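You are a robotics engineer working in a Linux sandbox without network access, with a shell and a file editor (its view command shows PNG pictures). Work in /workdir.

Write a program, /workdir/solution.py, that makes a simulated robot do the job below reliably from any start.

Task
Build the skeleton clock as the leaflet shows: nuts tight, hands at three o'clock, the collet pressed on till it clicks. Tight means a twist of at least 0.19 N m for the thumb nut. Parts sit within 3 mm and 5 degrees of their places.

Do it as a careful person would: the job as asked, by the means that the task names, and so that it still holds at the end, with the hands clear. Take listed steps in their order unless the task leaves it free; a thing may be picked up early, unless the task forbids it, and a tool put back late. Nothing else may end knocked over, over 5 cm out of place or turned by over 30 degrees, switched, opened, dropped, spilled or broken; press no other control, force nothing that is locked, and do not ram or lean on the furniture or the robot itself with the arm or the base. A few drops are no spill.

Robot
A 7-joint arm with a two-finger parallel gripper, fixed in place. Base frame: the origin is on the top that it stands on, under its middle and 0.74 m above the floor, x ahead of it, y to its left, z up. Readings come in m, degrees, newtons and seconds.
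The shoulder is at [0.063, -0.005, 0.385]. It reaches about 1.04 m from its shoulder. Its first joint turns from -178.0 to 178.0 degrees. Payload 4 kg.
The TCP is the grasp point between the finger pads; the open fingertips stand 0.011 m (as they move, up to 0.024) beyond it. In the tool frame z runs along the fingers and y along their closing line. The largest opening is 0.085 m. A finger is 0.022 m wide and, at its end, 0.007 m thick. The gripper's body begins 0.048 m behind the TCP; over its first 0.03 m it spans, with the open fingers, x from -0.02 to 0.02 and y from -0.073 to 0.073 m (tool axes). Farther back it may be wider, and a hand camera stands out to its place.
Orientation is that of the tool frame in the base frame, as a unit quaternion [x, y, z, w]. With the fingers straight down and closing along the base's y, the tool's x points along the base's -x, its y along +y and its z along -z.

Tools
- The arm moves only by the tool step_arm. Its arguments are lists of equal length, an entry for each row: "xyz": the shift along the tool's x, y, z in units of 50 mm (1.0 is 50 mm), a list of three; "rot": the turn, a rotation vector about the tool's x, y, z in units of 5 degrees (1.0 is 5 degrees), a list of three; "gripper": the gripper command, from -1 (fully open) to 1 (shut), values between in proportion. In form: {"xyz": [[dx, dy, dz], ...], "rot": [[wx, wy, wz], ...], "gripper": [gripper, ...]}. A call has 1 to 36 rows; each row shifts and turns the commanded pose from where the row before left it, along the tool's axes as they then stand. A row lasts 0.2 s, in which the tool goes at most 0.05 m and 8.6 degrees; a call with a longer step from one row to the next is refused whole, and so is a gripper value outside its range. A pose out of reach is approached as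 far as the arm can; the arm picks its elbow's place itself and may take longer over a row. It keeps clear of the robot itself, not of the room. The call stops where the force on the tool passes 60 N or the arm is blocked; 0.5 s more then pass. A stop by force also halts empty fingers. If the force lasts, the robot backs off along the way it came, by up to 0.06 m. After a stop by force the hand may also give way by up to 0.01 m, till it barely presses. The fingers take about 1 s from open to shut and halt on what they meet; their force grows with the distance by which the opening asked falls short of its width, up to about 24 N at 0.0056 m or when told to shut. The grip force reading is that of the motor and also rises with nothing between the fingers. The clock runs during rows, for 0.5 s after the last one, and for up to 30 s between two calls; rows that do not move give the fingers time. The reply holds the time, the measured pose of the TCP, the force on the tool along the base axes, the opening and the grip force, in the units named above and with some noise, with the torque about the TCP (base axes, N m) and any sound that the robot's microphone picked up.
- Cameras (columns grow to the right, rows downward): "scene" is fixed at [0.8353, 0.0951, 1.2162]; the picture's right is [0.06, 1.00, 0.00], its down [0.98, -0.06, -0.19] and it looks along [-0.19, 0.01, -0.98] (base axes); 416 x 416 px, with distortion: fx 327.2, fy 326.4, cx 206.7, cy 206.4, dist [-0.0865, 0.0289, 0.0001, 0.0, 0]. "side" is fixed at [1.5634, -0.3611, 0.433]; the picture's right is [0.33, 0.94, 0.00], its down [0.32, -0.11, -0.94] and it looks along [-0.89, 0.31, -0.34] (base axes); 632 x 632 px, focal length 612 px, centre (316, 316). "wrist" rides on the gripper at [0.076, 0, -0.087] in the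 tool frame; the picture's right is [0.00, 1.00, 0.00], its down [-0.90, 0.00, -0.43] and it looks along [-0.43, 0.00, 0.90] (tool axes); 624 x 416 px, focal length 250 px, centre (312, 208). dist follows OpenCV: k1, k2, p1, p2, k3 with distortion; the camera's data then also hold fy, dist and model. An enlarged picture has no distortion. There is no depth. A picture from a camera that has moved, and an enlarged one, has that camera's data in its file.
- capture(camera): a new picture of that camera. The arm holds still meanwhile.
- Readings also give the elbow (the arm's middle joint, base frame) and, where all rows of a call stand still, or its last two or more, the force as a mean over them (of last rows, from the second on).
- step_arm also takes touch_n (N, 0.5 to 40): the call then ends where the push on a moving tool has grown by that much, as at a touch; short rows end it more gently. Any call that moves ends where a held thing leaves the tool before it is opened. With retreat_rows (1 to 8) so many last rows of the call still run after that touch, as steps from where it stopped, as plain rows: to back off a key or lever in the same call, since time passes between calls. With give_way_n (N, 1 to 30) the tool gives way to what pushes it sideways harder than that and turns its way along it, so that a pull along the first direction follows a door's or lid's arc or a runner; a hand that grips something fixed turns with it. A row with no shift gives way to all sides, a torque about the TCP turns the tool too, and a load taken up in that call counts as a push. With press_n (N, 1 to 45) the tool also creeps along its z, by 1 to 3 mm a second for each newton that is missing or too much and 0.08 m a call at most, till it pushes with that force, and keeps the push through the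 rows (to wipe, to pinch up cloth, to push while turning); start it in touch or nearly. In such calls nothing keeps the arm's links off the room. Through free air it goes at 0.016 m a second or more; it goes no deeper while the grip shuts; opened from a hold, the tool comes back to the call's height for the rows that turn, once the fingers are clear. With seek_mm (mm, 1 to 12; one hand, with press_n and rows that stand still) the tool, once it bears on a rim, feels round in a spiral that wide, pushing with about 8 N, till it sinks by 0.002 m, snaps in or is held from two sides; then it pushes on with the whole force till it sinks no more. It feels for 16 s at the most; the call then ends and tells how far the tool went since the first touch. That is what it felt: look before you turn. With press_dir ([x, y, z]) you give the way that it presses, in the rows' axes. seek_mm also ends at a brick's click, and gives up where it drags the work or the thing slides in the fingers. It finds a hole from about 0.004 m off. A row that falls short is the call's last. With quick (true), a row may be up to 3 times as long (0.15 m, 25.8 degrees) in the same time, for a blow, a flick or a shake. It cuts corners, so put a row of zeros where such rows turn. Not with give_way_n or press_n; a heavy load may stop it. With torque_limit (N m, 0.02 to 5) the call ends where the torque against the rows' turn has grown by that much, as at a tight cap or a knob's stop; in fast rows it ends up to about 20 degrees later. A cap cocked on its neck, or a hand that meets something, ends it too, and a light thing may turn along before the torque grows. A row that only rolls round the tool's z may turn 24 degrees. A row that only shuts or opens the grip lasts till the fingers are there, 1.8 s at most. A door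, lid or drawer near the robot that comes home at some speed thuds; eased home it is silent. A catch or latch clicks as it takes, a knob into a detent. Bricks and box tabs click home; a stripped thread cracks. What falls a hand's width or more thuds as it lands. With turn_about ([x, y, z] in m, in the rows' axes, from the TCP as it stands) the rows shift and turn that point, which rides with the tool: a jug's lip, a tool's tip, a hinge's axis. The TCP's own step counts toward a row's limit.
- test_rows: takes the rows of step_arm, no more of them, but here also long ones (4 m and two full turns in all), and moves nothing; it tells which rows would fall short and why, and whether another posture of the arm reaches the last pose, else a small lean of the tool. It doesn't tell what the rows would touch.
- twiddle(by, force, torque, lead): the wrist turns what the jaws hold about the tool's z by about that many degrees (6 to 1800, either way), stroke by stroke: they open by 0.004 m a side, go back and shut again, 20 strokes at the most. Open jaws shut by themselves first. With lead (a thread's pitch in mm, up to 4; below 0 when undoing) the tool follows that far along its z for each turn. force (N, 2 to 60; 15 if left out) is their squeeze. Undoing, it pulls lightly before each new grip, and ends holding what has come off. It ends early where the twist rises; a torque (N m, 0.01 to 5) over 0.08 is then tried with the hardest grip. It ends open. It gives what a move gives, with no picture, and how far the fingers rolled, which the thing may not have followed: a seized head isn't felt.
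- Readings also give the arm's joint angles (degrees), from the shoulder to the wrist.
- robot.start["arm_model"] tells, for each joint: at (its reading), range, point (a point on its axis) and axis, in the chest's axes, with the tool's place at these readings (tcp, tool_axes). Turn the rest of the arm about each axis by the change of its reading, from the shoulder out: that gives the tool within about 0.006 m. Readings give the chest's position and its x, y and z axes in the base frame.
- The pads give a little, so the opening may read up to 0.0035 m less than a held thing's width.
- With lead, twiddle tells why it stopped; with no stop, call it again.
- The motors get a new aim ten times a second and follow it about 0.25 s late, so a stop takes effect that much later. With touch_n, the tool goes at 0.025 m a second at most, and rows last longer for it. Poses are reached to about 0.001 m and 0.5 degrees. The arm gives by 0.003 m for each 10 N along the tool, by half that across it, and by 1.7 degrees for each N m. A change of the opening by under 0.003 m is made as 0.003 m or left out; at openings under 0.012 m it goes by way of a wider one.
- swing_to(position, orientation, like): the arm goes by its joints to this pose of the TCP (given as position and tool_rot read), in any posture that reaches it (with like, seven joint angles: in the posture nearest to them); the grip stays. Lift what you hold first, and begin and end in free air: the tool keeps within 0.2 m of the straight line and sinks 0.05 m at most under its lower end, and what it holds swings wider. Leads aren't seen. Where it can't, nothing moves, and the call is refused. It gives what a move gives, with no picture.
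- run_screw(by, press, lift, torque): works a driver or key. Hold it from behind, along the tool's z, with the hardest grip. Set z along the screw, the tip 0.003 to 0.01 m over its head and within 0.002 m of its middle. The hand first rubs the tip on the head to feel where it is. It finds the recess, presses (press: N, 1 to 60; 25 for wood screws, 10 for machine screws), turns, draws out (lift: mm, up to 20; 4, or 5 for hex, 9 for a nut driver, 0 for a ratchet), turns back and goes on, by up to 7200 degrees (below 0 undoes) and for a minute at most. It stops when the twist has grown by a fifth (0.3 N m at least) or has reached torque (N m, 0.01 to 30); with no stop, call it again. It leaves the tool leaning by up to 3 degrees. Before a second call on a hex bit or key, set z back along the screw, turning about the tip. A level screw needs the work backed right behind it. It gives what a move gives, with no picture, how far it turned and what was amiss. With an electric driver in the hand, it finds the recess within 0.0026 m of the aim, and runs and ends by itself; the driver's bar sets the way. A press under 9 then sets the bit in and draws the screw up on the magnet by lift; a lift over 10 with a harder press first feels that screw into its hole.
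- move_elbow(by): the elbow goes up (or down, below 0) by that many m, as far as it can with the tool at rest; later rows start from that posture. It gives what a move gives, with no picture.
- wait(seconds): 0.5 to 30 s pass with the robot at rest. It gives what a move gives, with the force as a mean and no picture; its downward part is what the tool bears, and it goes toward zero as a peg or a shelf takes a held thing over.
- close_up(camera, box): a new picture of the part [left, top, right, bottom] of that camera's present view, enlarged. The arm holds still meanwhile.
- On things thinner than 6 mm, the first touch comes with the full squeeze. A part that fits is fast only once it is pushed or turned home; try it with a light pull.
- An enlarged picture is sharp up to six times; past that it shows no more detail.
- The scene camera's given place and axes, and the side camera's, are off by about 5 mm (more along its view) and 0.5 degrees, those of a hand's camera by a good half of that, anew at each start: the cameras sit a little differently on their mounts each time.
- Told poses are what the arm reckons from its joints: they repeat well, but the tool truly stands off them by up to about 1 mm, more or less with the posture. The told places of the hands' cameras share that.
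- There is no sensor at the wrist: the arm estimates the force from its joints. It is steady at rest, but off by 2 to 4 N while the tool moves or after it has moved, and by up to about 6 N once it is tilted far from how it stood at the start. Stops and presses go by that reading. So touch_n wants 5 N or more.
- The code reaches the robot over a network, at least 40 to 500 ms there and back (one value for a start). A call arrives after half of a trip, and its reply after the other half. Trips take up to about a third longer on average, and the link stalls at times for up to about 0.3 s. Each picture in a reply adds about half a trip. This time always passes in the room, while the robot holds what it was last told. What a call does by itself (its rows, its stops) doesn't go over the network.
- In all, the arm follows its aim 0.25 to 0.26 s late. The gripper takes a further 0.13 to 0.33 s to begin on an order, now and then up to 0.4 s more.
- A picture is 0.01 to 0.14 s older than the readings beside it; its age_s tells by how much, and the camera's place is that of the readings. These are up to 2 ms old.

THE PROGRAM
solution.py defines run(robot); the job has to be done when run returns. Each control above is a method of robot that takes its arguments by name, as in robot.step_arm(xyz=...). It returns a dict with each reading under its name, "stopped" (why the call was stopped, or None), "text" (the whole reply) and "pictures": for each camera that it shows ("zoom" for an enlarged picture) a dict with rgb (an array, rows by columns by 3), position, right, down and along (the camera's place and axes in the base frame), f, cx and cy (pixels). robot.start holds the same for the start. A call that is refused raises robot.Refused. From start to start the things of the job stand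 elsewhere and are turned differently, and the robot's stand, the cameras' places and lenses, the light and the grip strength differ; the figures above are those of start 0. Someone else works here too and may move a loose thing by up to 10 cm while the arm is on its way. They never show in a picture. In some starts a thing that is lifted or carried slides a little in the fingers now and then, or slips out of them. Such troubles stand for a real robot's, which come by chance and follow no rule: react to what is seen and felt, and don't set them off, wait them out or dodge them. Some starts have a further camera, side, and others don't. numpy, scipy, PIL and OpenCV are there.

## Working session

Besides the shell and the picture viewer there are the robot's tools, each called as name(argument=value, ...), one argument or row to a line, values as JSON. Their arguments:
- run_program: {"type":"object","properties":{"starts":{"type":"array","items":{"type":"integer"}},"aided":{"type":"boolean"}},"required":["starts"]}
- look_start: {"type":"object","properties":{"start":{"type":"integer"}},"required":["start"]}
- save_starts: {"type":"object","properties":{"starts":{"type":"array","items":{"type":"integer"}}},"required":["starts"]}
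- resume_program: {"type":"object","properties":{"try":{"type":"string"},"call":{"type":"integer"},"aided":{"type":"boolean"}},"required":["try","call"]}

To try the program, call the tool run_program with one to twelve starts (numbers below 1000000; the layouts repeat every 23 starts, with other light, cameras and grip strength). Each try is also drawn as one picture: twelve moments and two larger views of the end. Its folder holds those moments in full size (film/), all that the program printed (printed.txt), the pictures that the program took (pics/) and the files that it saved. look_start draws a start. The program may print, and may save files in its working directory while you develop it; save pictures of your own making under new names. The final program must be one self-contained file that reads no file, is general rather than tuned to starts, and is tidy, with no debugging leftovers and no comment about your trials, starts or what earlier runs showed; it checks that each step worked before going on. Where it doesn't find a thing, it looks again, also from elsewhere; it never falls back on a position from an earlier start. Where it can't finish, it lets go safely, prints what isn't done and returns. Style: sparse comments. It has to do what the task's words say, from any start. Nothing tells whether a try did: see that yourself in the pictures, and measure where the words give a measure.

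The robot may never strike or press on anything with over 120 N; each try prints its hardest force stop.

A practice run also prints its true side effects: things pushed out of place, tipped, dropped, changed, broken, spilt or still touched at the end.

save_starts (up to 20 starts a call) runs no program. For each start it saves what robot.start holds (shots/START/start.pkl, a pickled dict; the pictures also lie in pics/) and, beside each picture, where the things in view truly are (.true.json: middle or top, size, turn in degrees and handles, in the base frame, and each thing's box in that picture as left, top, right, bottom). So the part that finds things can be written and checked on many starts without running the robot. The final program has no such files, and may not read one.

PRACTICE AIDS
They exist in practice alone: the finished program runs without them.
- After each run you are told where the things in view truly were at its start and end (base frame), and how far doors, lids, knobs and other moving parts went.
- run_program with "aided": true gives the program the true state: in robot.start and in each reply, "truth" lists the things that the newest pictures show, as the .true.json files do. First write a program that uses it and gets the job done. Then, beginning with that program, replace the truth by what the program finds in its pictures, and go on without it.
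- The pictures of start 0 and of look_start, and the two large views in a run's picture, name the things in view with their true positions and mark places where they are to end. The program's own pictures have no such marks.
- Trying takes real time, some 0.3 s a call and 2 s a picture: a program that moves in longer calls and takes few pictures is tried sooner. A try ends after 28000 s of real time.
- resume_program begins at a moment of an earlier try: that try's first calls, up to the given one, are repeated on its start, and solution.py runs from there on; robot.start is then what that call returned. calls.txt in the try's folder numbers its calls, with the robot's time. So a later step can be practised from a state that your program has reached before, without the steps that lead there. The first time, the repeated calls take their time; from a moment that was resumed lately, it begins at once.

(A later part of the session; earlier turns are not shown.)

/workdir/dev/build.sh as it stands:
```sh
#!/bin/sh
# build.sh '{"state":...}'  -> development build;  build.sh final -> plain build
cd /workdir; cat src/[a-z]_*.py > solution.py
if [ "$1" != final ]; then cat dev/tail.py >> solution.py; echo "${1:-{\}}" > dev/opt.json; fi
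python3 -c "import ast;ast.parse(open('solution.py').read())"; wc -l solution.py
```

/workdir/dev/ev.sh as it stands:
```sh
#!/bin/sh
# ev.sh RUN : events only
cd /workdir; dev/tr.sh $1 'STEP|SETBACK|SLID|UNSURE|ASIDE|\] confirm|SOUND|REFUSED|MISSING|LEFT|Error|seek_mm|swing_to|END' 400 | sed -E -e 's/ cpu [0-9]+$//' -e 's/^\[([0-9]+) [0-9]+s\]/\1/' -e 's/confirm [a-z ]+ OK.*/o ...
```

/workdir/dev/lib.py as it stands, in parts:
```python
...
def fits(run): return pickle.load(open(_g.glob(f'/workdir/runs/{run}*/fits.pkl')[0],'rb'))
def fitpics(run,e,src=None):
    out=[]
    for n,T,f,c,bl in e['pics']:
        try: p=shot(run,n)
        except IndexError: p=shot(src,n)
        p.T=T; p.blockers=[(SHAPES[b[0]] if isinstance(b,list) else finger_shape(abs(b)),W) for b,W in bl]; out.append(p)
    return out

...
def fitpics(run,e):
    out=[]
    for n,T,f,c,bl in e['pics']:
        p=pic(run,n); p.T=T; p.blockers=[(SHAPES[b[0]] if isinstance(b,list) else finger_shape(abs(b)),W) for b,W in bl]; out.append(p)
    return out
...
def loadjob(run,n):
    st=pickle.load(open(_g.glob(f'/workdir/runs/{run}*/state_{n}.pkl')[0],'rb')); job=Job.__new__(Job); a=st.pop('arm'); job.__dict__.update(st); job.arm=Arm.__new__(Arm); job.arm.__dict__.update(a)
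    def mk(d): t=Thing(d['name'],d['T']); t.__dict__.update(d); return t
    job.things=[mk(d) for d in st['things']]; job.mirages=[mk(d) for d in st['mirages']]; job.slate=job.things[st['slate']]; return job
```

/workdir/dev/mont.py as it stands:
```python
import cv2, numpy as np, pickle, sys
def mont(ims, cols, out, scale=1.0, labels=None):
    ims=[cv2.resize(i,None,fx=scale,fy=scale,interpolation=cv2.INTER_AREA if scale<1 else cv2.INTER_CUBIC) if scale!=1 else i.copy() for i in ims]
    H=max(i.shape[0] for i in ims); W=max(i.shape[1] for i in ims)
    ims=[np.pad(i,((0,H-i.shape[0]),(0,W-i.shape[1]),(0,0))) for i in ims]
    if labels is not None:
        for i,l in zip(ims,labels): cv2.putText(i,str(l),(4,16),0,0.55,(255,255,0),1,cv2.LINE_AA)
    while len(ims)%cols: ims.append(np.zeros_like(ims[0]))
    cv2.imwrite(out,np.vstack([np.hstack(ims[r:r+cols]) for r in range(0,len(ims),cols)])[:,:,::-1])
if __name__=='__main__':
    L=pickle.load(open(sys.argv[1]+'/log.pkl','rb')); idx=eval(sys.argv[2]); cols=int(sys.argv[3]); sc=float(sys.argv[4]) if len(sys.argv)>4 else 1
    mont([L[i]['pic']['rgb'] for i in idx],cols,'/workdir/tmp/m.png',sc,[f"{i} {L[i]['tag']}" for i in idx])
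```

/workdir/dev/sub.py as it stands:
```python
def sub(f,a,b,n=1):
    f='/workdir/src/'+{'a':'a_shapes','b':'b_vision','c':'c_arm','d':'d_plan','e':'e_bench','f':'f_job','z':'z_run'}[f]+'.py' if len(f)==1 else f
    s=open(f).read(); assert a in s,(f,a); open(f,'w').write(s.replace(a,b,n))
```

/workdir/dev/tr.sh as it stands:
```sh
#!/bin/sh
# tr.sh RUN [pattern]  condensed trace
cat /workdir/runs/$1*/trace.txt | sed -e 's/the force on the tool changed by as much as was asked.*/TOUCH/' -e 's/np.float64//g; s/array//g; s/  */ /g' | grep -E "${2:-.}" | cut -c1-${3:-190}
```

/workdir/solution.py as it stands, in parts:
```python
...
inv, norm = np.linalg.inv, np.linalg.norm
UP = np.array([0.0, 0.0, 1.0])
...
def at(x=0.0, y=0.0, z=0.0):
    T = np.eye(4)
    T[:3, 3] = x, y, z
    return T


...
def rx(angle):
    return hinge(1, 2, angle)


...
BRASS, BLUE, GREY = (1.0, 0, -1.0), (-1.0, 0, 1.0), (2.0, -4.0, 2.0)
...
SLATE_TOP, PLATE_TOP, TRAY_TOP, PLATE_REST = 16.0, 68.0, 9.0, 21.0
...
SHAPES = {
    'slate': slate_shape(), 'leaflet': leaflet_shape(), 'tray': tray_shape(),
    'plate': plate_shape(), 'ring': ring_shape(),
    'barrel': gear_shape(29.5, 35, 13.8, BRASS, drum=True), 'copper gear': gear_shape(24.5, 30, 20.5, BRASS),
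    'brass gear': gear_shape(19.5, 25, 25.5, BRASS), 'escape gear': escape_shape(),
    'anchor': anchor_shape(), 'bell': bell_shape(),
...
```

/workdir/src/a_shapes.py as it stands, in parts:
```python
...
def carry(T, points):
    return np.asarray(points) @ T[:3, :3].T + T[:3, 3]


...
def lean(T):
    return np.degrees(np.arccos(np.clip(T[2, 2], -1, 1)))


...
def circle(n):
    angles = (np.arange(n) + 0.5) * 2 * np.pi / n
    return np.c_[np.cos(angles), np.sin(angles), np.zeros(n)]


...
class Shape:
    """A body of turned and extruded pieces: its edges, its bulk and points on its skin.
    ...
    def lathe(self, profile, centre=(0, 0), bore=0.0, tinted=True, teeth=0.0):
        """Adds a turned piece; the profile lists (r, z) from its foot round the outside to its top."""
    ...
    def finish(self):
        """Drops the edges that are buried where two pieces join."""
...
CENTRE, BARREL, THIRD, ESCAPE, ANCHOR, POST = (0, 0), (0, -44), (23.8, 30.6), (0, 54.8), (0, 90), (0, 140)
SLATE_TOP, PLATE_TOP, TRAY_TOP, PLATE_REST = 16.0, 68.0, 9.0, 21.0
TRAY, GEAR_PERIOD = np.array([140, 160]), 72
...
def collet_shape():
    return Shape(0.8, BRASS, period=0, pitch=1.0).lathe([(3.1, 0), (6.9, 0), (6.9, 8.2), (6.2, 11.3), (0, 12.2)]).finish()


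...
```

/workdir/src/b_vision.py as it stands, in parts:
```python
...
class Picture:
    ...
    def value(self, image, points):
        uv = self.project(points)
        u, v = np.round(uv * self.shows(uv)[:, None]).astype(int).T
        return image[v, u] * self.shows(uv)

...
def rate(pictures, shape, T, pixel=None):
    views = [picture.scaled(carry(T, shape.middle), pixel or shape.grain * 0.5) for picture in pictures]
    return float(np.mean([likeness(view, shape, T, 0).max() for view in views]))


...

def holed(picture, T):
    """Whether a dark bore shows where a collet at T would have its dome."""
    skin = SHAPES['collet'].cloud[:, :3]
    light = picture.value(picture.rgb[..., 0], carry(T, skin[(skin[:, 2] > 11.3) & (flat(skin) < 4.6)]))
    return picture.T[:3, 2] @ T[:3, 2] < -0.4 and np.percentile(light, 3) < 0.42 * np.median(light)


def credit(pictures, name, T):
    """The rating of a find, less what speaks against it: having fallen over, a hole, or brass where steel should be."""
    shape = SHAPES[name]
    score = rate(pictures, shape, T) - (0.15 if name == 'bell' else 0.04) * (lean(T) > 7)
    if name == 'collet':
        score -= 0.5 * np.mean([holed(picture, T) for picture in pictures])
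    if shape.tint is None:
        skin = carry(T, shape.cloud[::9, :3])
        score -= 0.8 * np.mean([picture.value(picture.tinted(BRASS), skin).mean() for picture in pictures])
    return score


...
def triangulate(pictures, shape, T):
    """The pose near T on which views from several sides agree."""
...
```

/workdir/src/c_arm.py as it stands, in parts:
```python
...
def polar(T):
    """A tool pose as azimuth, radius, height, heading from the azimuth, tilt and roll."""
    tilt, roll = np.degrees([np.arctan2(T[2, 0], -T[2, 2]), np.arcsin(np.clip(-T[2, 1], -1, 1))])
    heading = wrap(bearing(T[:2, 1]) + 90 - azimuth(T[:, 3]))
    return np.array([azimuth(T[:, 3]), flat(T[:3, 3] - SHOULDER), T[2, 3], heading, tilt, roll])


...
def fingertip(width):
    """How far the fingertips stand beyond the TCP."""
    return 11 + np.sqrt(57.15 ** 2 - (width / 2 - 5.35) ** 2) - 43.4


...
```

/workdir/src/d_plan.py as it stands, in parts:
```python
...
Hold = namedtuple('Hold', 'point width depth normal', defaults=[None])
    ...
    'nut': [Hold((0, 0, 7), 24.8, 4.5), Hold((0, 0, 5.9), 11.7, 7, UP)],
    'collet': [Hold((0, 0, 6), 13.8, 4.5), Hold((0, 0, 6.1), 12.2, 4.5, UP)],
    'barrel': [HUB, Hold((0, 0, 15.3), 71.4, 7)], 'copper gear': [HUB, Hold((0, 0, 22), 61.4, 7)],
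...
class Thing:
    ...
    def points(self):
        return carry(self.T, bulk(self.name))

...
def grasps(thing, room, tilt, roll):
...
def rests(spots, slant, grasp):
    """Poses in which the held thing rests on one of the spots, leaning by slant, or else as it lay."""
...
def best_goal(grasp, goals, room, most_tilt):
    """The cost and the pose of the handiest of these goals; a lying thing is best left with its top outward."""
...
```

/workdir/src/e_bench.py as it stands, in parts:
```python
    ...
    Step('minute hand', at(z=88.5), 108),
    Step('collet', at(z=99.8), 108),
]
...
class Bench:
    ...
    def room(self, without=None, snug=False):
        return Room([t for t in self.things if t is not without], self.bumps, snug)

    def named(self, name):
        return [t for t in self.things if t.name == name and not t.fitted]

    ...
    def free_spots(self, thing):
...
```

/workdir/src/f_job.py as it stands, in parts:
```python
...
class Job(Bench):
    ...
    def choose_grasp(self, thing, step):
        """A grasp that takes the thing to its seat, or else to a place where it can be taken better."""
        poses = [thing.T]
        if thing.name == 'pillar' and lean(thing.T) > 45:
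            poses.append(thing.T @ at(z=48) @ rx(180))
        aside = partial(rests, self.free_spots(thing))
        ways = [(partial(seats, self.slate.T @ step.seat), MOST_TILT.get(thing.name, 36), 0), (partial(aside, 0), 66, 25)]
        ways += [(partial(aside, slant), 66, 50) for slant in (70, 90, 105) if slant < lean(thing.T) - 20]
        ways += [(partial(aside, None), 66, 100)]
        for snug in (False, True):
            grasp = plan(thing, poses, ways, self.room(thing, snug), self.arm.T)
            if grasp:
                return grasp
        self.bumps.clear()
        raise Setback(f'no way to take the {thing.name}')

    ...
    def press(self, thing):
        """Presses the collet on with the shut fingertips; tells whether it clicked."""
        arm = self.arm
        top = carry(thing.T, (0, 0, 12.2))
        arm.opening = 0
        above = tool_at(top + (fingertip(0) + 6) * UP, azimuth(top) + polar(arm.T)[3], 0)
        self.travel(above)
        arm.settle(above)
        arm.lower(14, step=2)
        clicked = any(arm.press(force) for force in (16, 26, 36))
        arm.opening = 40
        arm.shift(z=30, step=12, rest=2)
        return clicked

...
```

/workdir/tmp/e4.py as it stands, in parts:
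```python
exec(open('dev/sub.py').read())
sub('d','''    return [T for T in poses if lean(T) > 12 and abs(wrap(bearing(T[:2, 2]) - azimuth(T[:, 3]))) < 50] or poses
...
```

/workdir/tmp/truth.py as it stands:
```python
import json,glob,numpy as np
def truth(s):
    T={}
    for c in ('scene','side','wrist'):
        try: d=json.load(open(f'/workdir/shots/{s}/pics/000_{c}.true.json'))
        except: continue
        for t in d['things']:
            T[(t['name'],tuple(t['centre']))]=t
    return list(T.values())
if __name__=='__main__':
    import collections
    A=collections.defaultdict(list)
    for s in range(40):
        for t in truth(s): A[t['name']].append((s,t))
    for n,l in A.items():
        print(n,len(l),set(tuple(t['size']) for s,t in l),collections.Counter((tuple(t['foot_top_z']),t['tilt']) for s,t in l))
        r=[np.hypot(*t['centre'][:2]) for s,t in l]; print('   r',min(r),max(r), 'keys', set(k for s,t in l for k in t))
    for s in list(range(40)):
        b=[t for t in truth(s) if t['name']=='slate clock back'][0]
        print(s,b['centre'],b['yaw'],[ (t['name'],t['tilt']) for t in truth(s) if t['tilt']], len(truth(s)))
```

```bash
cd /workdir; python3 - <<'E'
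exec(open('dev/sub.py').read())
sub('f','''if slant < lean(thing.T) - 20]''','''if lean(thing.T) > max(100, slant + 20)]''')
E
cat > tmp/c8.py <<'E'
exec(open('/workdir/dev/lib.py').read())
job=loadjob('027_start24',366); th=job.named('collet')[0]; th.T=fits('027_start24')[761]['T']; room=job.room(th); sp=job.free_spots(th); print(np.array([polar(at(*s))[:2] for s in sp]).round().tolist(), th.points[:,2].min())
for tilt in (-10,-15,-20,-25,-30,-35,-45):
    gs=sorted(grasps(th,room,tilt,0),key=lambda g:g.cost)
    for g in gs[:1]:
        c,G=best_goal(g,rests(sp,105,g),room,66); print(tilt,'%.1f'%g.cost,polar(g.tool).round(),carry(g.held,g.hold.point)-(0,0,fingertip(13.8)),'%.1f'%c,None if G is None else polar(G@inv(g.held)).round())
E
python3 tmp/c8.py
```

```text
[[-62.0, 560.0], [-65.0, 500.0], [-23.0, 580.0], [-71.0, 420.0], [-75.0, 560.0], [-6.0, 620.0], [4.0, 300.0]] 1.3431381444233796
-10 11.3 [-40. 551.  29.  90. -10.  -0.] [ 3.  0. -3.] inf None
-15 14.0 [-40. 551.  30.  90. -15.  -0.] [ 6. -0. -3.] inf None
-20 15.2 [-40. 551.  30.  75. -20.  -0.] [ 6.  0. -3.] inf None
-25 16.0 [-40. 552.  30.  75. -25.  -0.] [ 6. -0. -3.] inf None
-30 18.4 [-40. 554.  31.  60. -30.  -0.] [ 7.  0. -2.] 7.1 [-75. 539.  18.   0.  45.  -0.]
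-35 20.0 [-40. 553.  30.  74. -35.  -0.] [ 7.  0. -2.] 6.0 [-62. 540.  20.   0.  40.  -0.]
-45 19.1 [-41. 557.  29. -59. -45.  -0.] [ 7.  0. -2.] 3.8 [-62. 542.  23.  -0.  30.   0.]
```

```bash
cd /workdir; python3 - <<'E'
exec(open('dev/sub.py').read())
sub('a','''    return Shape(0.8, BRASS, period=0, pitch=1.0).lathe([(3.1, 0), (6.9, 0), (6.9, 8.2), (6.2, 11.3), (0, 12.2)]).finish()
''','''    profile = [(3.1, 0), (6.3, 0), (6.9, 0.6), (6.9, 9.2), (6.2, 12.2), (0, COLLET_TOP)]
    return Shape(0.8, BRASS, period=0, pitch=1.0).lathe(profile).finish()
''')
sub('a','''SLATE_TOP, PLATE_TOP, TRAY_TOP, PLATE_REST = 16.0, 68.0, 9.0, 21.0''','''SLATE_TOP, PLATE_TOP, TRAY_TOP, PLATE_REST, COLLET_TOP = 16.0, 68.0, 9.0, 21.0, 13.2''')
sub('b','skin[:, 2] > 11.3','skin[:, 2] > COLLET_TOP - 1')
sub('d',''''collet': [Hold((0, 0, 6), 13.8, 4.5), Hold((0, 0, 6.1), 12.2, 4.5, UP)],''',''''collet': [Hold((0, 0, 6.6), 13.8, 4.5), Hold((0, 0, 4), 13.8, 4.5), Hold((0, 0, 6.6), COLLET_TOP, 4.5, UP)],''')
sub('e',"at(z=99.8)","at(z=98.8)")
sub('f',"(0, 0, 12.2)","(0, 0, COLLET_TOP)")
E
cat > tmp/c9.py <<'E'
exec(open('/workdir/dev/lib.py').read())
sh=SHAPES['collet']
for run in ['027_start24','027_start38','027_start41','027_start23','027_start25','027_start57','027_start58']:
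    L=fits(run); es=[e for e in L if e['name']=='collet' and e['who']=='triangulate' and len(e['pics'])==3]; e=es[0] if run[-2:]=='24' else es[-1]; ps=fitpics(run,e)
    for T in (at(z=-1)@e['T'], e['T']@at(z=9)@rx(180),e['T']@at(z=12)@rx(180)):
        T=triangulate(ps,sh,T); print(run[-2:],T[:3,3],'%.0f'%lean(T),'%.2f %.2f'%(rate(ps,sh,T),credit(ps,'collet',T)),end=' | ')
    print()
E
python3 tmp/c9.py; sed -i 's/th.T=L\[761\]\[.T.\]/th.T=L[761]["T"]@at(z=0.3)/' tmp/c7.py; python3 tmp/c7.py | grep collet
```

```text
24 [ 479.21 -357.55    3.55] 0 1.17 0.67 | 24 [ 479.2  -357.63   14.39] 179 1.17 1.13 | 24 [ 479.2  -357.63   14.39] 179 1.17 1.13 | 
38 [ 498.65 -332.02   -1.89] 0 1.15 1.15 | 38 [ 498.53 -331.85    9.66] 177 1.07 1.03 | 38 [ 498.53 -331.85    9.66] 177 1.07 1.03 | 
41 [ 541.85 -387.07    0.2 ] 0 1.10 1.10 | 41 [ 541.71 -386.76   11.64] 177 1.00 0.96 | 41 [ 541.71 -386.76   11.65] 177 1.00 0.96 | 
23 [812.21 -32.28  -0.51] 0 1.12 1.12 | 23 [812.13 -32.51  10.33] 178 1.00 0.96 | 23 [812.14 -32.52  10.31] 178 0.99 0.95 | 
25 [ 381.85 -420.28    8.14] 0 1.16 1.16 | 25 [ 381.76 -420.18   19.43] 178 1.07 1.03 | 25 [ 381.76 -420.18   19.43] 178 1.07 1.03 | 
57 [ 417.74 -426.85    0.21] 0 1.12 1.12 | 57 [ 417.67 -426.69   11.67] 178 1.03 0.99 | 57 [ 417.63 -426.66   11.68] 178 1.03 0.99 | 
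58 [ 362.67 -401.61   -1.15] 0 1.17 1.17 | 58 [ 362.6  -401.51   10.37] 178 1.09 1.05 | 58 [ 362.57 -401.46   10.38] 177 1.08 1.04 | 
collet 7.2s cost 73.1 [-41. 551.  29. -89. -15.  -0.] 15 -> [-75. 540.  18.  -0.  60.  -0.] -0 lean 105 [-0.  -0.  -4.5] 13.8 True
collet 3.1s cost 56.7 [-75. 560.  28.  -0.   0.  -0.] -0 -> [-72. 588.  25.  -0.  35.   0.] -0 lean 70 [-0.  -0.  -4.5] 13.8 True
collet 3.0s cost 36.9 [-72. 604.  28.  -0. -10.  -0.] 0 -> [-72. 582.  17.  -0.  60.  -0.] -0 lean 0 [-0.   0.  -4.5] 13.8 True
collet 2.2s cost 6.1 [-72. 600.  27. -15.   0.  -0.] -0 -> [ -8. 440. 126.  -4.  -0.   0.] 0 lean 0 [-0.   0.  -4.5] 13.8 False
```

```bash
cd /workdir; python3 - <<'E'
exec(open('dev/sub.py').read())
s=open('src/b_vision.py').read(); a=s.index('def holed('); b=s.index('def credit(')
open('src/b_vision.py','w').write(s[:a]+'''def wrong_end(picture, T):
    """Whether a collet at T shows a dark bore where its dome should be, or the other way round."""
    ray = picture.T[:3, 3] - T[:3, 3]
    facing = ray @ T[:3, 2] / norm(ray)
    face = np.concatenate([r * circle(6 * r + 1) for r in range(5)]) + (COLLET_TOP - 0.5) * (facing > 0) * UP
    light = picture.value(picture.rgb[..., 0], carry(T, face))
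    return abs(facing) > 0.55 and (np.percentile(light, 3) < 0.42 * np.median(light)) == (facing > 0)


'''+s[b:])
sub('b','0.5 * np.mean([holed(picture, T)','0.5 * np.mean([wrong_end(picture, T)')
sub('b','having fallen over, a hole, or brass','having fallen over, a wrong end, or brass')
E
python3 tmp/c9.py; cat dev/t14.py | head -40
```

```text
24 [ 479.21 -357.55    3.55] 0 1.17 0.67 | 24 [ 479.2  -357.63   14.39] 179 1.17 1.13 | 24 [ 479.2  -357.63   14.39] 179 1.17 1.13 | 
38 [ 498.65 -332.02   -1.89] 0 1.15 1.15 | 38 [ 498.53 -331.85    9.66] 177 1.07 0.53 | 38 [ 498.53 -331.85    9.66] 177 1.07 0.53 | 
41 [ 541.85 -387.07    0.2 ] 0 1.10 1.10 | 41 [ 541.71 -386.76   11.64] 177 1.00 0.46 | 41 [ 541.71 -386.76   11.65] 177 1.00 0.46 | 
23 [812.21 -32.28  -0.51] 0 1.12 1.12 | 23 [812.13 -32.51  10.33] 178 1.00 0.46 | 23 [812.14 -32.52  10.31] 178 0.99 0.45 | 
25 [ 381.85 -420.28    8.14] 0 1.16 1.16 | 25 [ 381.76 -420.18   19.43] 178 1.07 0.53 | 25 [ 381.76 -420.18   19.43] 178 1.07 0.53 | 
57 [ 417.74 -426.85    0.21] 0 1.12 1.12 | 57 [ 417.67 -426.69   11.67] 178 1.03 0.49 | 57 [ 417.63 -426.66   11.68] 178 1.03 0.49 | 
58 [ 362.67 -401.61   -1.15] 0 1.17 1.17 | 58 [ 362.6  -401.51   10.37] 178 1.09 0.55 | 58 [ 362.57 -401.46   10.38] 177 1.08 0.54 | 
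exec(open('/workdir/dev/t8.py').read().split("if __name__")[0])
discover=_d
def scene(s):
    d=pickle.load(open(f'/workdir/shots/{s}/start.pkl','rb')); sh=d['pictures']['scene']
    K=np.array([[sh['f'],0,sh['cx']-.5],[0,sh['fy'],sh['cy']-.5],[0,0,1]]); f=sh['f']*2; K2=np.array([[f,0,415.5],[0,f,415.5],[0,0,1]])
    m=cv2.initUndistortRectifyMap(K,np.array(sh['dist']),None,K2,(832,832),cv2.CV_32FC1); p=Picture.taken(sh)
    return Picture(cv2.remap(sh['rgb'],*m,cv2.INTER_CUBIC),f,(415.5,415.5),p.T)
def first(run): return pic(run,min(int(f.split('/v')[-1][:-4]) for f in _g.glob(f'/workdir/runs/{run}*/v*.pkl')))
REAL={s:partial(first,f'025_start{s}') for s in (23,24,25,29,33,36,38,41)}
REAL.update({17:lambda:stitched([shot('011',n) for n in range(5,14)])})
REAL.update({s:partial(lambda s:stitched(oldlog(f'009_start{s}')[1][1:10]),s) for s in (1,13,14)})
```

```bash
cd /workdir; dev/build.sh '{"attempts":10}'; du -sh runs; df -h . | tail -1
```

```text
2042 solution.py
2.5G	runs
/dev/vda        252G  4.1G   78G   6% /
```

run_program(
  starts=[70,59,26,28,30,56,44,37],
)

```text
start 70: the program ran to its end; ended at 2366 s after 701 calls; force stops 0; side effects: none; picture: runs/028_start70/film.png
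truly, at the start (base frame, m): slate clock back middle [0.526, -0.082, 0.054], turned -127.0 degrees; clock pillar middle [0.193, -0.105, 0.024], turned 7.0 degrees; clock pillar middle [0.351, -0.113, 0.033], turned -127.0 degrees; clock pillar middle [0.294, -0.059, 0.033], turned -130.0 degrees; clock pillar middle [0.443, -0.24, 0.033], turned 42.0 degrees; spring barrel middle [0.594, 0.167, 0.033], turned 47.0 degrees; large copper gear middle [0.645, 0.085, 0.033], turned 114.0 degrees; small brass gear middle [0.721, 0.032, 0.033], turned 47.0 degrees; steel escape gear middle [0.76, -0.076, 0.015], turned -85.0 degrees; pallet anchor middle [0.785, 0.063, 0.033], turned 137.0 degrees; pierced clock plate middle [0.258, -0.255, 0.023], turned 45.0 degrees; clock bell middle [0.349, -0.391, 0.023], turned 45.0 degrees; chapter ring middle [0.713, 0.254, 0.015], turned 47.0 degrees; hour hand middle [0.872, 0.055, 0.005], turned 98.0 degrees; minute hand middle [0.857, 0.186, 0.014], turned 47.0 degrees; thumb nut middle [0.39, -0.237, 0.015], turned -135.0 degrees
truly, at the end (base frame, m): slate clock back middle [0.526, -0.082, 0.054], turned -127.0 degrees; clock pillar middle [0.398, -0.057, 0.04], turned 29.0 degrees; clock pillar middle [0.534, -0.161, 0.04], turned -104.0 degrees; clock pillar middle [0.469, 0.035, 0.04], turned -122.0 degrees; clock pillar middle [0.605, -0.069, 0.04], turned 50.0 degrees; spring barrel middle [0.462, -0.033, 0.04], turned 39.0 degrees; large copper gear middle [0.497, -0.06, 0.04], turned 95.0 degrees; small brass gear middle [0.507, -0.097, 0.04], turned 23.0 degrees; steel escape gear middle [0.54, -0.093, 0.04], turned -33.0 degrees; pallet anchor middle [0.562, -0.11, 0.04], turned -128.0 degrees; pierced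 clock plate middle [0.501, -0.063, 0.066], turned -128.0 degrees; clock bell middle [0.608, -0.145, 0.05], turned 98.0 degrees; chapter ring middle [0.498, -0.06, 0.073], turned -128.0 degrees; hour hand middle [0.488, -0.072, 0.084], turned 143.0 degrees; minute hand middle [0.603, -0.241, 0.005], turned -91.0 degrees; thumb nut middle [0.469, 0.035, 0.074], turned -82.0 degrees
Not done: collet

start 59: the program ran to its end; ended at 2064 s after 597 calls; force stops 0; side effects: none; picture: runs/028_start59/film.png
truly, at the start (base frame, m): slate clock back middle [0.515, -0.034, 0.054], turned 45.0 degrees; clock pillar middle [0.221, -0.086, 0.008], turned 46.0 degrees; clock pillar middle [0.412, -0.278, 0.033], turned 170.0 degrees; clock pillar middle [0.281, -0.088, 0.033], turned -145.0 degrees; clock pillar middle [0.317, -0.123, 0.033], turned -134.0 degrees; spring barrel middle [0.593, 0.164, 0.033], turned 45.0 degrees; large copper gear middle [0.66, 0.097, 0.033], turned 45.0 degrees; small brass gear middle [0.74, 0.008, 0.033], turned -156.0 degrees; steel escape gear middle [0.909, 0.253, 0.024], turned 61.0 degrees; pallet anchor middle [0.788, 0.145, 0.033], turned 118.0 degrees; pierced clock plate middle [0.258, -0.255, 0.023], turned 45.0 degrees; clock bell middle [0.641, -0.175, 0.014], turned 66.0 degrees; chapter ring middle [0.714, 0.247, 0.015], turned 45.0 degrees; hour hand middle [0.897, 0.077, 0.007], turned -143.0 degrees; minute hand middle [0.857, 0.176, 0.014], turned 45.0 degrees; thumb nut middle [0.39, -0.237, 0.015], turned -135.0 degrees
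truly, at the end (base frame, m): slate clock back middle [0.515, -0.034, 0.054], turned 45.0 degrees; clock pillar middle [0.639, -0.075, 0.04], turned 160.0 degrees; clock pillar middle [0.557, -0.158, 0.04], turned -174.0 degrees; clock pillar middle [0.518, 0.044, 0.04], turned -130.0 degrees; clock pillar middle [0.437, -0.038, 0.04], turned -104.0 degrees; spring barrel middle [0.572, -0.092, 0.04], turned 30.0 degrees; large copper gear middle [0.541, -0.06, 0.04], turned -60.0 degrees; small brass gear middle [0.536, -0.021, 0.04], turned -173.0 degrees; steel escape gear middle [0.502, -0.021, 0.04], turned 28.0 degrees; pallet anchor middle [0.483, -0.002, 0.04], turned 45.0 degrees; pierced clock plate middle [0.538, -0.056, 0.066], turned 45.0 degrees; clock bell middle [0.442, 0.039, 0.05], turned 112.0 degrees; chapter ring middle [0.541, -0.059, 0.073], turned 45.0 degrees; hour hand middle [0.552, -0.049, 0.084], turned -45.0 degrees; minute hand middle [0.522, -0.041, 0.093], turned 45.0 degrees; thumb nut middle [0.519, 0.045, 0.074], turned -127.0 degrees

start 26: the program ran to its end; ended at 1024 s after 441 calls; force stops 0; side effects: none; picture: runs/028_start26/film.png
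truly, at the start (base frame, m): slate clock back middle [0.533, -0.052, 0.054], turned 138.0 degrees; clock pillar middle [0.585, -0.324, 0.024], turned 3.0 degrees; clock pillar middle [0.735, -0.119, 0.033], turned -42.0 degrees; clock pillar middle [0.581, -0.279, 0.033], turned 44.0 degrees; clock pillar middle [0.703, -0.208, 0.033], turned 84.0 degrees; spring barrel middle [0.331, 0.027, 0.033], turned 135.0 degrees; large copper gear middle [0.42, 0.088, 0.033], turned 74.0 degrees; small brass gear middle [0.469, 0.151, 0.033], turned 135.0 degrees; steel escape gear middle [0.245, 0.315, 0.024], turned 14.0 degrees; pallet anchor middle [0.404, 0.236, 0.033], turned 15.0 degrees; pierced clock plate middle [0.75, -0.307, 0.023], turned 135.0 degrees; clock bell middle [0.886, -0.217, 0.023], turned 135.0 degrees; chapter ring middle [0.264, 0.139, 0.015], turned 38.0 degrees; hour hand middle [0.432, 0.279, 0.014], turned 44.0 degrees; minute hand middle [0.319, 0.291, 0.014], turned 135.0 degrees; thumb nut middle [0.732, -0.176, 0.015], turned -45.0 degrees
truly, at the end (base frame, m): slate clock back middle [0.533, -0.052, 0.054], turned 138.0 degrees; clock pillar middle [0.567, 0.073, 0.04], turned 36.0 degrees; clock pillar middle [0.455, -0.054, 0.04], turned -38.0 degrees; clock pillar middle [0.541, -0.13, 0.04], turned 48.0 degrees; clock pillar middle [0.654, -0.004, 0.04], turned 88.0 degrees; spring barrel middle [0.586, 0.008, 0.04], turned 135.0 degrees; large copper gear middle [0.557, -0.024, 0.04], turned -167.0 degrees; small brass gear middle [0.469, 0.151, 0.033], turned 135.0 degrees; steel escape gear middle [0.245, 0.315, 0.024], turned 14.0 degrees; pallet anchor middle [0.404, 0.236, 0.033], turned 15.0 degrees; pierced clock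 plate middle [0.75, -0.307, 0.023], turned 135.0 degrees; clock bell middle [0.886, -0.217, 0.023], turned 135.0 degrees; chapter ring middle [0.264, 0.139, 0.015], turned 38.0 degrees; hour hand middle [0.432, 0.279, 0.014], turned 44.0 degrees; minute hand middle [0.319, 0.291, 0.014], turned 135.0 degrees; thumb nut middle [0.732, -0.176, 0.015], turned -45.0 degrees
Not done: copper gear, brass gear, escape gear, anchor, plate, bell, nut, nut, nut, nut, ring, hour hand, minute hand, collet

start 28: the program ran to its end; ended at 1195 s after 338 calls; force stops 0; side effects: none; picture: runs/028_start28/film.png
truly, at the start (base frame, m): slate clock back middle [0.513, -0.057, 0.054], turned -147.0 degrees; clock pillar middle [0.18, -0.038, 0.024], turned 1.0 degrees; clock pillar middle [0.369, -0.201, 0.033], turned -43.0 degrees; clock pillar middle [0.308, -0.054, 0.033], turned 157.0 degrees; clock pillar middle [0.354, -0.153, 0.033], turned -42.0 degrees; spring barrel middle [0.614, 0.184, 0.033], turned -168.0 degrees; large copper gear middle [0.66, 0.097, 0.033], turned 45.0 degrees; small brass gear middle [0.738, 0.027, 0.033], turned 130.0 degrees; steel escape gear middle [0.752, -0.083, 0.024], turned -94.0 degrees; pallet anchor middle [0.757, 0.113, 0.033], turned 45.0 degrees; pierced clock plate middle [0.258, -0.255, 0.023], turned 45.0 degrees; clock bell middle [0.349, -0.391, 0.023], turned 45.0 degrees; chapter ring middle [0.741, 0.284, 0.015], turned 157.0 degrees; hour hand middle [0.868, 0.052, 0.014], turned -111.0 degrees; minute hand middle [0.857, 0.176, 0.014], turned 45.0 degrees; thumb nut middle [0.429, -0.26, 0.015], turned -23.0 degrees
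truly, at the end (base frame, m): slate clock back middle [0.513, -0.057, 0.054], turned -147.0 degrees; clock pillar middle [0.4, 0.008, 0.04], turned 19.0 degrees; clock pillar middle [0.494, -0.133, 0.04], turned -40.0 degrees; clock pillar middle [0.497, 0.072, 0.04], turned 161.0 degrees; clock pillar middle [0.59, -0.07, 0.04], turned -9.0 degrees; spring barrel middle [0.468, 0.01, 0.04], turned -167.0 degrees; large copper gear middle [0.493, -0.027, 0.04], turned 33.0 degrees; small brass gear middle [0.49, -0.066, 0.04], turned 90.0 degrees; steel escape gear middle [0.676, -0.087, 0.021], turned -76.0 degrees; pallet anchor middle [0.757, 0.112, 0.033], turned 45.0 degrees; pierced clock plate middle [0.258, -0.255, 0.023], turned 45.0 degrees; clock bell middle [0.349, -0.391, 0.023], turned 45.0 degrees; chapter ring middle [0.741, 0.284, 0.015], turned 157.0 degrees; hour hand middle [0.868, 0.052, 0.014], turned -111.0 degrees; minute hand middle [0.857, 0.176, 0.014], turned 45.0 degrees; thumb nut middle [0.429, -0.26, 0.015], turned -23.0 degrees
Not done: escape gear, anchor, plate, bell, nut, nut, nut, nut, ring, hour hand, minute hand, collet

start 30: the program ran to its end; ended at 1674 s after 409 calls; force stops 0; side effects: none; picture: runs/028_start30/film.png
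truly, at the start (base frame, m): slate clock back middle [0.55, -0.112, 0.054], turned 49.0 degrees; clock pillar middle [0.2, -0.123, 0.024], turned 127.0 degrees; clock pillar middle [0.313, -0.2, 0.033], turned -163.0 degrees; clock pillar middle [0.295, -0.146, 0.033], turned -83.0 degrees; clock pillar middle [0.334, -0.174, 0.033], turned 24.0 degrees; spring barrel middle [0.593, 0.093, 0.033], turned 45.0 degrees; large copper gear middle [0.677, 0.051, 0.033], turned 51.0 degrees; small brass gear middle [0.737, -0.059, 0.033], turned -129.0 degrees; steel escape gear middle [0.966, 0.14, 0.024], turned -78.0 degrees; pallet anchor middle [0.757, 0.042, 0.033], turned 45.0 degrees; pierced clock plate middle [0.258, -0.326, 0.023], turned 45.0 degrees; clock bell middle [0.349, -0.462, 0.023], turned 45.0 degrees; chapter ring middle [0.714, 0.177, 0.015], turned 45.0 degrees; hour hand middle [0.837, -0.056, 0.005], turned -65.0 degrees; minute hand middle [0.857, 0.105, 0.014], turned 45.0 degrees; thumb nut middle [0.363, -0.293, 0.015], turned 19.0 degrees
truly, at the end (base frame, m): slate clock back middle [0.551, -0.112, 0.054], turned 49.0 degrees; clock pillar middle [0.676, -0.144, 0.04], turned 176.0 degrees; clock pillar middle [0.601, -0.232, 0.04], turned -159.0 degrees; clock pillar middle [0.548, -0.033, 0.04], turned -34.0 degrees; clock pillar middle [0.472, -0.12, 0.04], turned 103.0 degrees; spring barrel middle [0.612, -0.165, 0.04], turned 3.0 degrees; large copper gear middle [0.578, -0.136, 0.04], turned 34.0 degrees; small brass gear middle [0.571, -0.098, 0.04], turned -140.0 degrees; steel escape gear middle [0.537, -0.1, 0.04], turned -109.0 degrees; pallet anchor middle [0.516, -0.082, 0.04], turned 49.0 degrees; pierced clock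 plate middle [0.575, -0.132, 0.066], turned 49.0 degrees; clock bell middle [0.472, -0.044, 0.05], turned 94.0 degrees; chapter ring middle [0.578, -0.136, 0.073], turned 50.0 degrees; hour hand middle [0.837, -0.056, 0.005], turned -65.0 degrees; minute hand middle [0.857, 0.105, 0.014], turned 45.0 degrees; thumb nut middle [0.677, -0.144, 0.074], turned 41.0 degrees
Not done: hour hand, minute hand, collet

start 56: the program ran to its end; ended at 1821 s after 511 calls; force stops 0; side effects: none; picture: runs/028_start56/film.png
truly, at the start (base frame, m): slate clock back middle [0.54, -0.098, 0.054], turned 51.0 degrees; clock pillar middle [0.219, -0.168, 0.033], turned 134.0 degrees; clock pillar middle [0.26, -0.209, 0.033], turned 22.0 degrees; clock pillar middle [0.318, -0.147, 0.033], turned 38.0 degrees; clock pillar middle [0.363, -0.329, 0.033], turned -47.0 degrees; spring barrel middle [0.56, 0.134, 0.033], turned 44.0 degrees; large copper gear middle [0.626, 0.066, 0.033], turned 44.0 degrees; small brass gear middle [0.682, -0.006, 0.033], turned 44.0 degrees; steel escape gear middle [0.753, -0.042, 0.033], turned 72.0 degrees; pallet anchor middle [0.782, 0.099, 0.033], turned -121.0 degrees; pierced clock plate middle [0.221, -0.296, 0.023], turned 47.0 degrees; clock bell middle [0.316, -0.429, 0.023], turned 47.0 degrees; chapter ring middle [0.693, 0.255, 0.015], turned -122.0 degrees; hour hand middle [0.844, 0.035, 0.013], turned 69.0 degrees; minute hand middle [0.824, 0.142, 0.014], turned 44.0 degrees; thumb nut middle [0.352, -0.274, 0.015], turned -133.0 degrees
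truly, at the end (base frame, m): slate clock back middle [0.54, -0.097, 0.054], turned 51.0 degrees; clock pillar middle [0.667, -0.126, 0.04], turned 154.0 degrees; clock pillar middle [0.536, -0.019, 0.04], turned 73.0 degrees; clock pillar middle [0.462, -0.108, 0.04], turned 59.0 degrees; clock pillar middle [0.593, -0.217, 0.04], turned -42.0 degrees; spring barrel middle [0.602, -0.149, 0.04], turned 21.0 degrees; large copper gear middle [0.569, -0.121, 0.04], turned 36.0 degrees; small brass gear middle [0.56, -0.083, 0.04], turned 21.0 degrees; steel escape gear middle [0.526, -0.086, 0.04], turned 76.0 degrees; pallet anchor middle [0.505, -0.069, 0.04], turned 50.0 degrees; pierced clock plate middle [0.565, -0.118, 0.066], turned 51.0 degrees; clock bell middle [0.46, -0.032, 0.05], turned 82.0 degrees; chapter ring middle [0.693, 0.255, 0.015], turned -122.0 degrees; hour hand middle [0.844, 0.035, 0.013], turned 69.0 degrees; minute hand middle [0.824, 0.141, 0.014], turned 44.0 degrees; thumb nut middle [0.462, -0.109, 0.074], turned -150.0 degrees
Not done: nut, ring, hour hand, minute hand, collet

start 44: the program ran to its end; ended at 2007 s after 644 calls; force stops 0; side effects: none; picture: runs/028_start44/film.png
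truly, at the start (base frame, m): slate clock back middle [0.537, -0.156, 0.054], turned 50.0 degrees; clock pillar middle [0.266, -0.179, 0.033], turned 122.0 degrees; clock pillar middle [0.365, -0.232, 0.033], turned 172.0 degrees; clock pillar middle [0.162, -0.097, 0.024], turned 161.0 degrees; clock pillar middle [0.384, -0.378, 0.033], turned 102.0 degrees; spring barrel middle [0.593, 0.093, 0.033], turned 45.0 degrees; large copper gear middle [0.66, 0.026, 0.033], turned 45.0 degrees; small brass gear middle [0.716, -0.044, 0.033], turned 45.0 degrees; steel escape gear middle [0.776, -0.115, 0.024], turned -178.0 degrees; pallet anchor middle [0.825, 0.084, 0.033], turned 141.0 degrees; pierced clock plate middle [0.256, -0.324, 0.023], turned 45.0 degrees; clock bell middle [0.345, -0.46, 0.023], turned 45.0 degrees; chapter ring middle [0.74, 0.188, 0.015], turned -45.0 degrees; hour hand middle [0.881, 0.01, 0.016], turned 37.0 degrees; minute hand middle [0.857, 0.105, 0.014], turned 45.0 degrees; thumb nut middle [0.41, -0.315, 0.015], turned -166.0 degrees
truly, at the end (base frame, m): slate clock back middle [0.537, -0.156, 0.054], turned 50.0 degrees; clock pillar middle [0.534, -0.077, 0.04], turned 172.0 degrees; clock pillar middle [0.458, -0.166, 0.04], turned -154.0 degrees; clock pillar middle [0.664, -0.187, 0.04], turned 106.0 degrees; clock pillar middle [0.589, -0.276, 0.04], turned 107.0 degrees; spring barrel middle [0.599, -0.207, 0.04], turned 21.0 degrees; large copper gear middle [0.566, -0.179, 0.04], turned 20.0 degrees; small brass gear middle [0.557, -0.141, 0.04], turned 35.0 degrees; steel escape gear middle [0.524, -0.144, 0.04], turned 177.0 degrees; pallet anchor middle [0.503, -0.127, 0.04], turned 50.0 degrees; pierced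 clock plate middle [0.562, -0.176, 0.066], turned 50.0 degrees; clock bell middle [0.458, -0.089, 0.05], turned 94.0 degrees; chapter ring middle [0.74, 0.188, 0.015], turned -45.0 degrees; hour hand middle [0.881, 0.01, 0.016], turned 37.0 degrees; minute hand middle [0.857, 0.105, 0.014], turned 45.0 degrees; thumb nut middle [0.589, -0.275, 0.074], turned -180.0 degrees
Not done: nut, ring, hour hand, minute hand, collet

start 37: the program ran to its end; ended at 1457 s after 427 calls; force stops 0; side effects: none; picture: runs/028_start37/film.png
truly, at the start (base frame, m): slate clock back middle [0.514, -0.035, 0.054], turned 35.0 degrees; clock pillar middle [0.164, -0.083, 0.024], turned 171.0 degrees; clock pillar middle [0.323, -0.146, 0.033], turned 29.0 degrees; clock pillar middle [0.306, -0.082, 0.033], turned 22.0 degrees; clock pillar middle [0.286, -0.154, 0.033], turned -73.0 degrees; spring barrel middle [0.593, 0.164, 0.033], turned 45.0 degrees; large copper gear middle [0.66, 0.097, 0.033], turned 45.0 degrees; small brass gear middle [0.716, 0.026, 0.033], turned 45.0 degrees; steel escape gear middle [0.718, -0.101, 0.024], turned -148.0 degrees; pallet anchor middle [0.781, 0.122, 0.033], turned -121.0 degrees; pierced clock plate middle [0.257, -0.26, 0.023], turned 45.0 degrees; clock bell middle [0.346, -0.396, 0.023], turned 45.0 degrees; chapter ring middle [0.722, 0.298, 0.015], turned 101.0 degrees; hour hand middle [0.942, 0.098, 0.005], turned 43.0 degrees; minute hand middle [0.857, 0.176, 0.014], turned 45.0 degrees; thumb nut middle [0.388, -0.242, 0.015], turned -135.0 degrees
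truly, at the end (base frame, m): slate clock back middle [0.514, -0.035, 0.054], turned 35.0 degrees; clock pillar middle [0.629, -0.097, 0.04], turned -169.0 degrees; clock pillar middle [0.531, 0.042, 0.04], turned 49.0 degrees; clock pillar middle [0.436, -0.024, 0.04], turned 57.0 degrees; clock pillar middle [0.534, -0.163, 0.04], turned -37.0 degrees; spring barrel middle [0.56, -0.101, 0.04], turned 19.0 degrees; large copper gear middle [0.535, -0.065, 0.04], turned 51.0 degrees; small brass gear middle [0.537, -0.026, 0.04], turned 5.0 degrees; steel escape gear middle [0.503, -0.02, 0.04], turned -122.0 degrees; pallet anchor middle [0.404, 0.515, 0.013], turned -33.0 degrees; pierced clock plate middle [0.257, -0.26, 0.023], turned 45.0 degrees; clock bell middle [0.346, -0.396, 0.023], turned 45.0 degrees; chapter ring middle [0.722, 0.298, 0.015], turned 101.0 degrees; hour hand middle [0.942, 0.098, 0.005], turned 43.0 degrees; minute hand middle [0.857, 0.176, 0.014], turned 45.0 degrees; thumb nut middle [0.388, -0.242, 0.015], turned -135.0 degrees
Not done: anchor, plate, bell, nut, nut, nut, nut, ring, hour hand, minute hand, collet
```

```bash
cd /workdir; for s in 70 59 26 28 30 56 44 37; do echo "== $s"; dev/ev.sh 028_start$s 60 | cut -c1-2300; done; grep -c leant runs/028*/trace.txt
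```

```text
== 70
0 pillar;11 MISSING ['collet'] ok;pil pil pil bar cop bra 163 escape gear;167 ASIDE;182 escape gear;195 gauged escape gear [-0.8 0.1 1.3] [-0.1 0.9 -0.1] 0.46 S ok;anc pla bel nut nut nut 339 nut;346 swing_to 0 {'position': [0.5974086723174474, -0.05283861;373 confirm nut NOT [ 0.6 -0. 3.5] yaw -51.6 lean 0.1;373 nut;380 !arm did not get there;380 nut;386 swing_to 0 {'position': [0.5817191062111233, -0.13931681 ok;412 ring;418 swing_to 0 {'position': [0.5999567406900472, 0.006835070 ok;hou min 479 collet;484 ASIDE;503 collet;525 SEEK;526 !collet did not go down;526 collet held;541 gauged collet [-0.9 0.3 -5.1] [ 0.2 -20.4 0. ] 0.65 SLID;549 collet;568 SEEK;569 !collet did not go down;569 collet held;591 SEEK;592 !collet did not go down;592 collet held;606 gauged collet [ 1.1 -0. -4.1] [ 0.2 -23.5 0.1] 0.92 SLID;610 collet;633 SEEK;634 !collet did not go down;634 collet held;655 collet;672 gauged collet [0.2 0.6 1. ] [ -0.1 -18.6 -0.1] 0.84 SLID;676 SEEK;677 !collet did not go down;677 collet held;701 END cpu 431 mem 381;
== 59
0 pillar;11 MISSING ['pillar'] ok;pil pil 78 pillar;82 ASIDE;pil bar 141 copper gear;154 SOUND thud;154 !copper gear slipped out;cop bra 195 escape gear;209 gauged escape gear [-7.8 -0.4 10.9] [-0.3 16.5 0.3] 0.43;215 SEEK;216 !escape gear did not go down;216 escape gear held;231 gauged escape gear [-2. 0.4 11.2] [-0.1 5.4 -0.3] 0.28 S;238 SEEK;242 confirm escape gear NOT [-3.5 1.8 -1.9] yaw -1.0 lean 0.;esc anc pla bel nut nut nut nut rin 467 hour hand;471 !no way to take the hour hand;471 hour hand;475 ASIDE;489 gauged hour hand [-10.5 -0.1 8.1] [ 0.1 21.4 -0.4] 0.67 ;hou 513 minute hand;532 confirm minute hand NOT [ 0.1 -0.1 3.6] yaw 1.1 lean 0.2;min 566 collet;594 SOUND snap ok;597 END cpu 365 mem 375;
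== 26
pil pil pil pil bar 116 copper gear;136 confirm copper gear NOT [-0.8 -0.2 3.3] yaw -135.8 lean ;136 copper gear;173 confirm copper gear NOT [-1.2 -1.2 3.2] yaw -119.9 lean ;173 copper gear;205 confirm copper gear NOT [-1. -1.1 3.2] yaw -119.3 lean 0;205 copper gear;240 confirm copper gear NOT [-0.8 -1.3 3.2] yaw -105.0 lean ;240 copper gear;274 confirm copper gear NOT [-0.6 -0.9 3.3] yaw -89.9 lean 0;274 copper gear;306 confirm copper gear NOT [-0.4 -0.6 3.3] yaw -75.0 lean 1;306 copper gear;339 confirm copper gear NOT [-0.9 -0.7 3.3] yaw -59.9 lean 1;339 copper gear;374 confirm copper gear NOT [-0.3 -1. 3.3] yaw -120.2 lean 1;374 copper gear;406 confirm copper gear NOT [-1.2 -0.6 3.2] yaw -104.7 lean ;406 copper gear;440 confirm copper gear NOT [-0.6 -1.2 3.2] yaw -89.6 lean 0;441 END cpu 317 mem 378;
== 28
pil pil pil pil bar cop bra 169 escape gear;173 !views of the escape gear disagree;173 escape gear;175 !escape gear is not where it was;177 MISSING ['escape gear'];189 !escape gear is not where it was;193 !escape gear is not where it was;195 !escape gear is not where it was;197 !escape gear is not where it was;201 !escape gear is not where it was;205 !escape gear is not where it was;209 !escape gear is not where it was;225 MISSING ['escape gear'];229 !escape gear is not where it was;231 !escape gear is not where it was;235 !escape gear is not where it was;239 !escape gear is not where it was;243 !escape gear is not where it was;246 !escape gear is not where it was;258 MISSING ['escape gear'];264 !escape gear is not where it was;266 !escape gear is not where it was;268 !escape gear is not where it was;270 !escape gear is not where it was;274 !escape gear is not where it was;278 !escape gear is not where it was;285 !that is the bell;287 MISSING ['escape gear'];289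 MISSING ['escape gear'];291 MISSING ['escape gear'];293 MISSING ['escape gear'];295 MISSING ['escape gear'];301 !escape gear is not where it was;303 MISSING ['escape gear'];305 MISSING ['escape gear'];311 !escape gear is not where it was;313 MISSING ['escape gear'];319 !escape gear is not where it was;323 MISSING ['escape gear'];334 !escape gear is not where it was;336 MISSING ['escape gear'];338 END cpu 709 mem 385;
== 30
pil pil pil pil bar cop bra 155 escape gear;157 ASIDE;esc anc pla bel nut nut nut nut rin 388 hour hand;390 !no way to take the hour hand;390 hour hand;392 !no way to take the hour hand;392 hour hand;394 !no way to take the hour hand;394 hour hand;396 !no way to take the hour hand;396 hour hand;398 !no way to take the hour hand;398 hour hand;400 !no way to take the hour hand;400 hour hand;402 !no way to take the hour hand;402 hour hand;404 !no way to take the hour hand;404 hour hand;406 !no way to take the hour hand;406 hour hand;408 !no way to take the hour hand;409 END cpu 251 mem 395;
== 56
0 pillar;11 MISSING ['hour hand'];11 MISSING ['hour hand'];33 MISSING ['hour hand'];33 MISSING ['hour hand'] ok;pil pil pil bar cop bra esc anc pla bel 258 nut;270 SOUND thud;270 !nut slipped out;nut 297 nut;310 SOUND thud;310 !nut slipped out;310 nut;320 !nut slipped out;320 nut;322 !nut is not where it was ok;349 nut;354 ASIDE;363 !nut slipped out;nut nut 406 nut;422 ASIDE;428 !nut slipped out;428 nut;430 !that is the pillar;432 MISSING ['nut'];442 MISSING ['nut', 'hour hand'];442 MISSING ['hour hand'];446 !no way to take the nut;446 nut;450 ASIDE;455 !fingers met something beside the nut;455 nut;459 ASIDE;468 gauged nut [0.6 0.8 2.1] [-1.6 -7.3 1.9] 0.87 SLID ;475 nut;480 ASIDE;486 !fingers met something beside the nut;486 nut;490 ASIDE;492 !views of the nut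 disagree;492 nut;496 ASIDE;498 !views of the nut disagree;498 nut;502 ASIDE;504 !views of the nut disagree;504 nut;508 ASIDE;510 !views of the nut disagree;511 END cpu 347 mem 380;
== 44
pil pil pil pil bar 130 copper gear;152 confirm copper gear NOT [ 0.5 -1.9 3.2] yaw -29.9 lean 0;152 copper gear;185 confirm copper gear NOT [ 0.3 -1.6 3.2] yaw -30.1 lean 0;185 copper gear;215 confirm copper gear NOT [ 0.6 -1.7 3.2] yaw -30.0 lean 0;215 copper gear;245 confirm copper gear NOT [ 0.7 -1.6 3.2] yaw -30.1 lean 0;cop bra 298 escape gear;311 !escape gear slipped out;esc anc pla bel nut 414 nut;420 swing_to 0 {'position': [0.5543484260876487, -0.21730079 ok;444 nut;452 !arm did not get there;458 swing_to 0 {'position': [0.5813625557363598, -0.14064524;460 MISSING ['nut'] ok;489 nut;496 swing_to 0 {'position': [0.5177939535960294, -0.28639953;506 MISSING ['nut'];510 ASIDE;516 !fingers met something beside the nut;516 nut;520 !no way to take the nut;520 nut;524 !nut is not where it was;531 ASIDE;536 !fingers met something beside the nut;536 nut;540 ASIDE;557 !nut slipped out;557 nut;564 ASIDE;572 !fingers met something beside the nut;572 nut;576 ASIDE;582 !fingers met something beside the nut;582 nut;586 !no way to take the nut;586 nut;590 ASIDE;598 !fingers met something beside the nut;598 nut;602 ASIDE;613 gauged nut [0.1 0.3 0.5] [ 6.5 -8.4 0.8] 0.72 SLID ;618 !no rest for the nut here;618 nut held;626 !no rest for the nut here;631 !no rest for the nut here;636 !no rest for the nut here;638 gauged nut [-1.8 0.1 8.5] [ -0.3 -20.4 -0.1] 0.63 SLID ;642 !nut slipped out;644 END cpu 383 mem 378;
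== 37
pil pil pil pil bar cop bra esc 180 anchor;186 !views of the anchor disagree;186 anchor;188 !anchor is not where it was;190 MISSING ['anchor'];200 MISSING ['anchor'];204 ASIDE;223 anchor;227 ASIDE;240 anchor;246 !arm did not get there;251 MISSING ['anchor'];261 MISSING ['anchor'];261 MISSING ['anchor'];268 !that is the hour hand;270 !that is the hour hand;274 !anchor is not where it was;278 !anchor is not where it was;282 !that is the minute hand;285 !that is the hour hand;294 !anchor is not where it was;302 swing_to 0 {'position': [0.4071053092307313, 0.413663999;303 !arm did not get there;316 MISSING ['anchor'];316 MISSING ['anchor'];320 !anchor is not where it was;324 !anchor is not where it was;329 !anchor is not where it was;333 !anchor is not where it was;337 !that is the minute hand;341 !anchor is not where it was;351 MISSING ['anchor'];358 !arm did not get there;366 !that is the minute hand;370 !anchor is not where it was;374 !anchor is not where it was;378 !that is the minute hand;382 !that is the minute hand;386 !anchor is not where it was;393 !anchor is not where it was;395 MISSING ['anchor'];397 MISSING ['anchor'];399 MISSING ['anchor'];401 MISSING ['anchor'];403 MISSING ['anchor'];405 MISSING ['anchor'];407 MISSING ['anchor'];409 MISSING ['anchor'];411 MISSING ['anchor'];413 MISSING ['anchor'];415 MISSING ['anchor'];417 MISSING ['anchor'];420 MISSING ['anchor'];422 MISSING ['anchor'];425 MISSING ['anchor'];427 END cpu 765 mem 380;
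runs/028_start26/trace.txt:0
runs/028_start28/trace.txt:0
runs/028_start30/trace.txt:0
runs/028_start37/trace.txt:0
runs/028_start44/trace.txt:0
runs/028_start56/trace.txt:0
runs/028_start59/trace.txt:0
runs/028_start70/trace.txt:0
```

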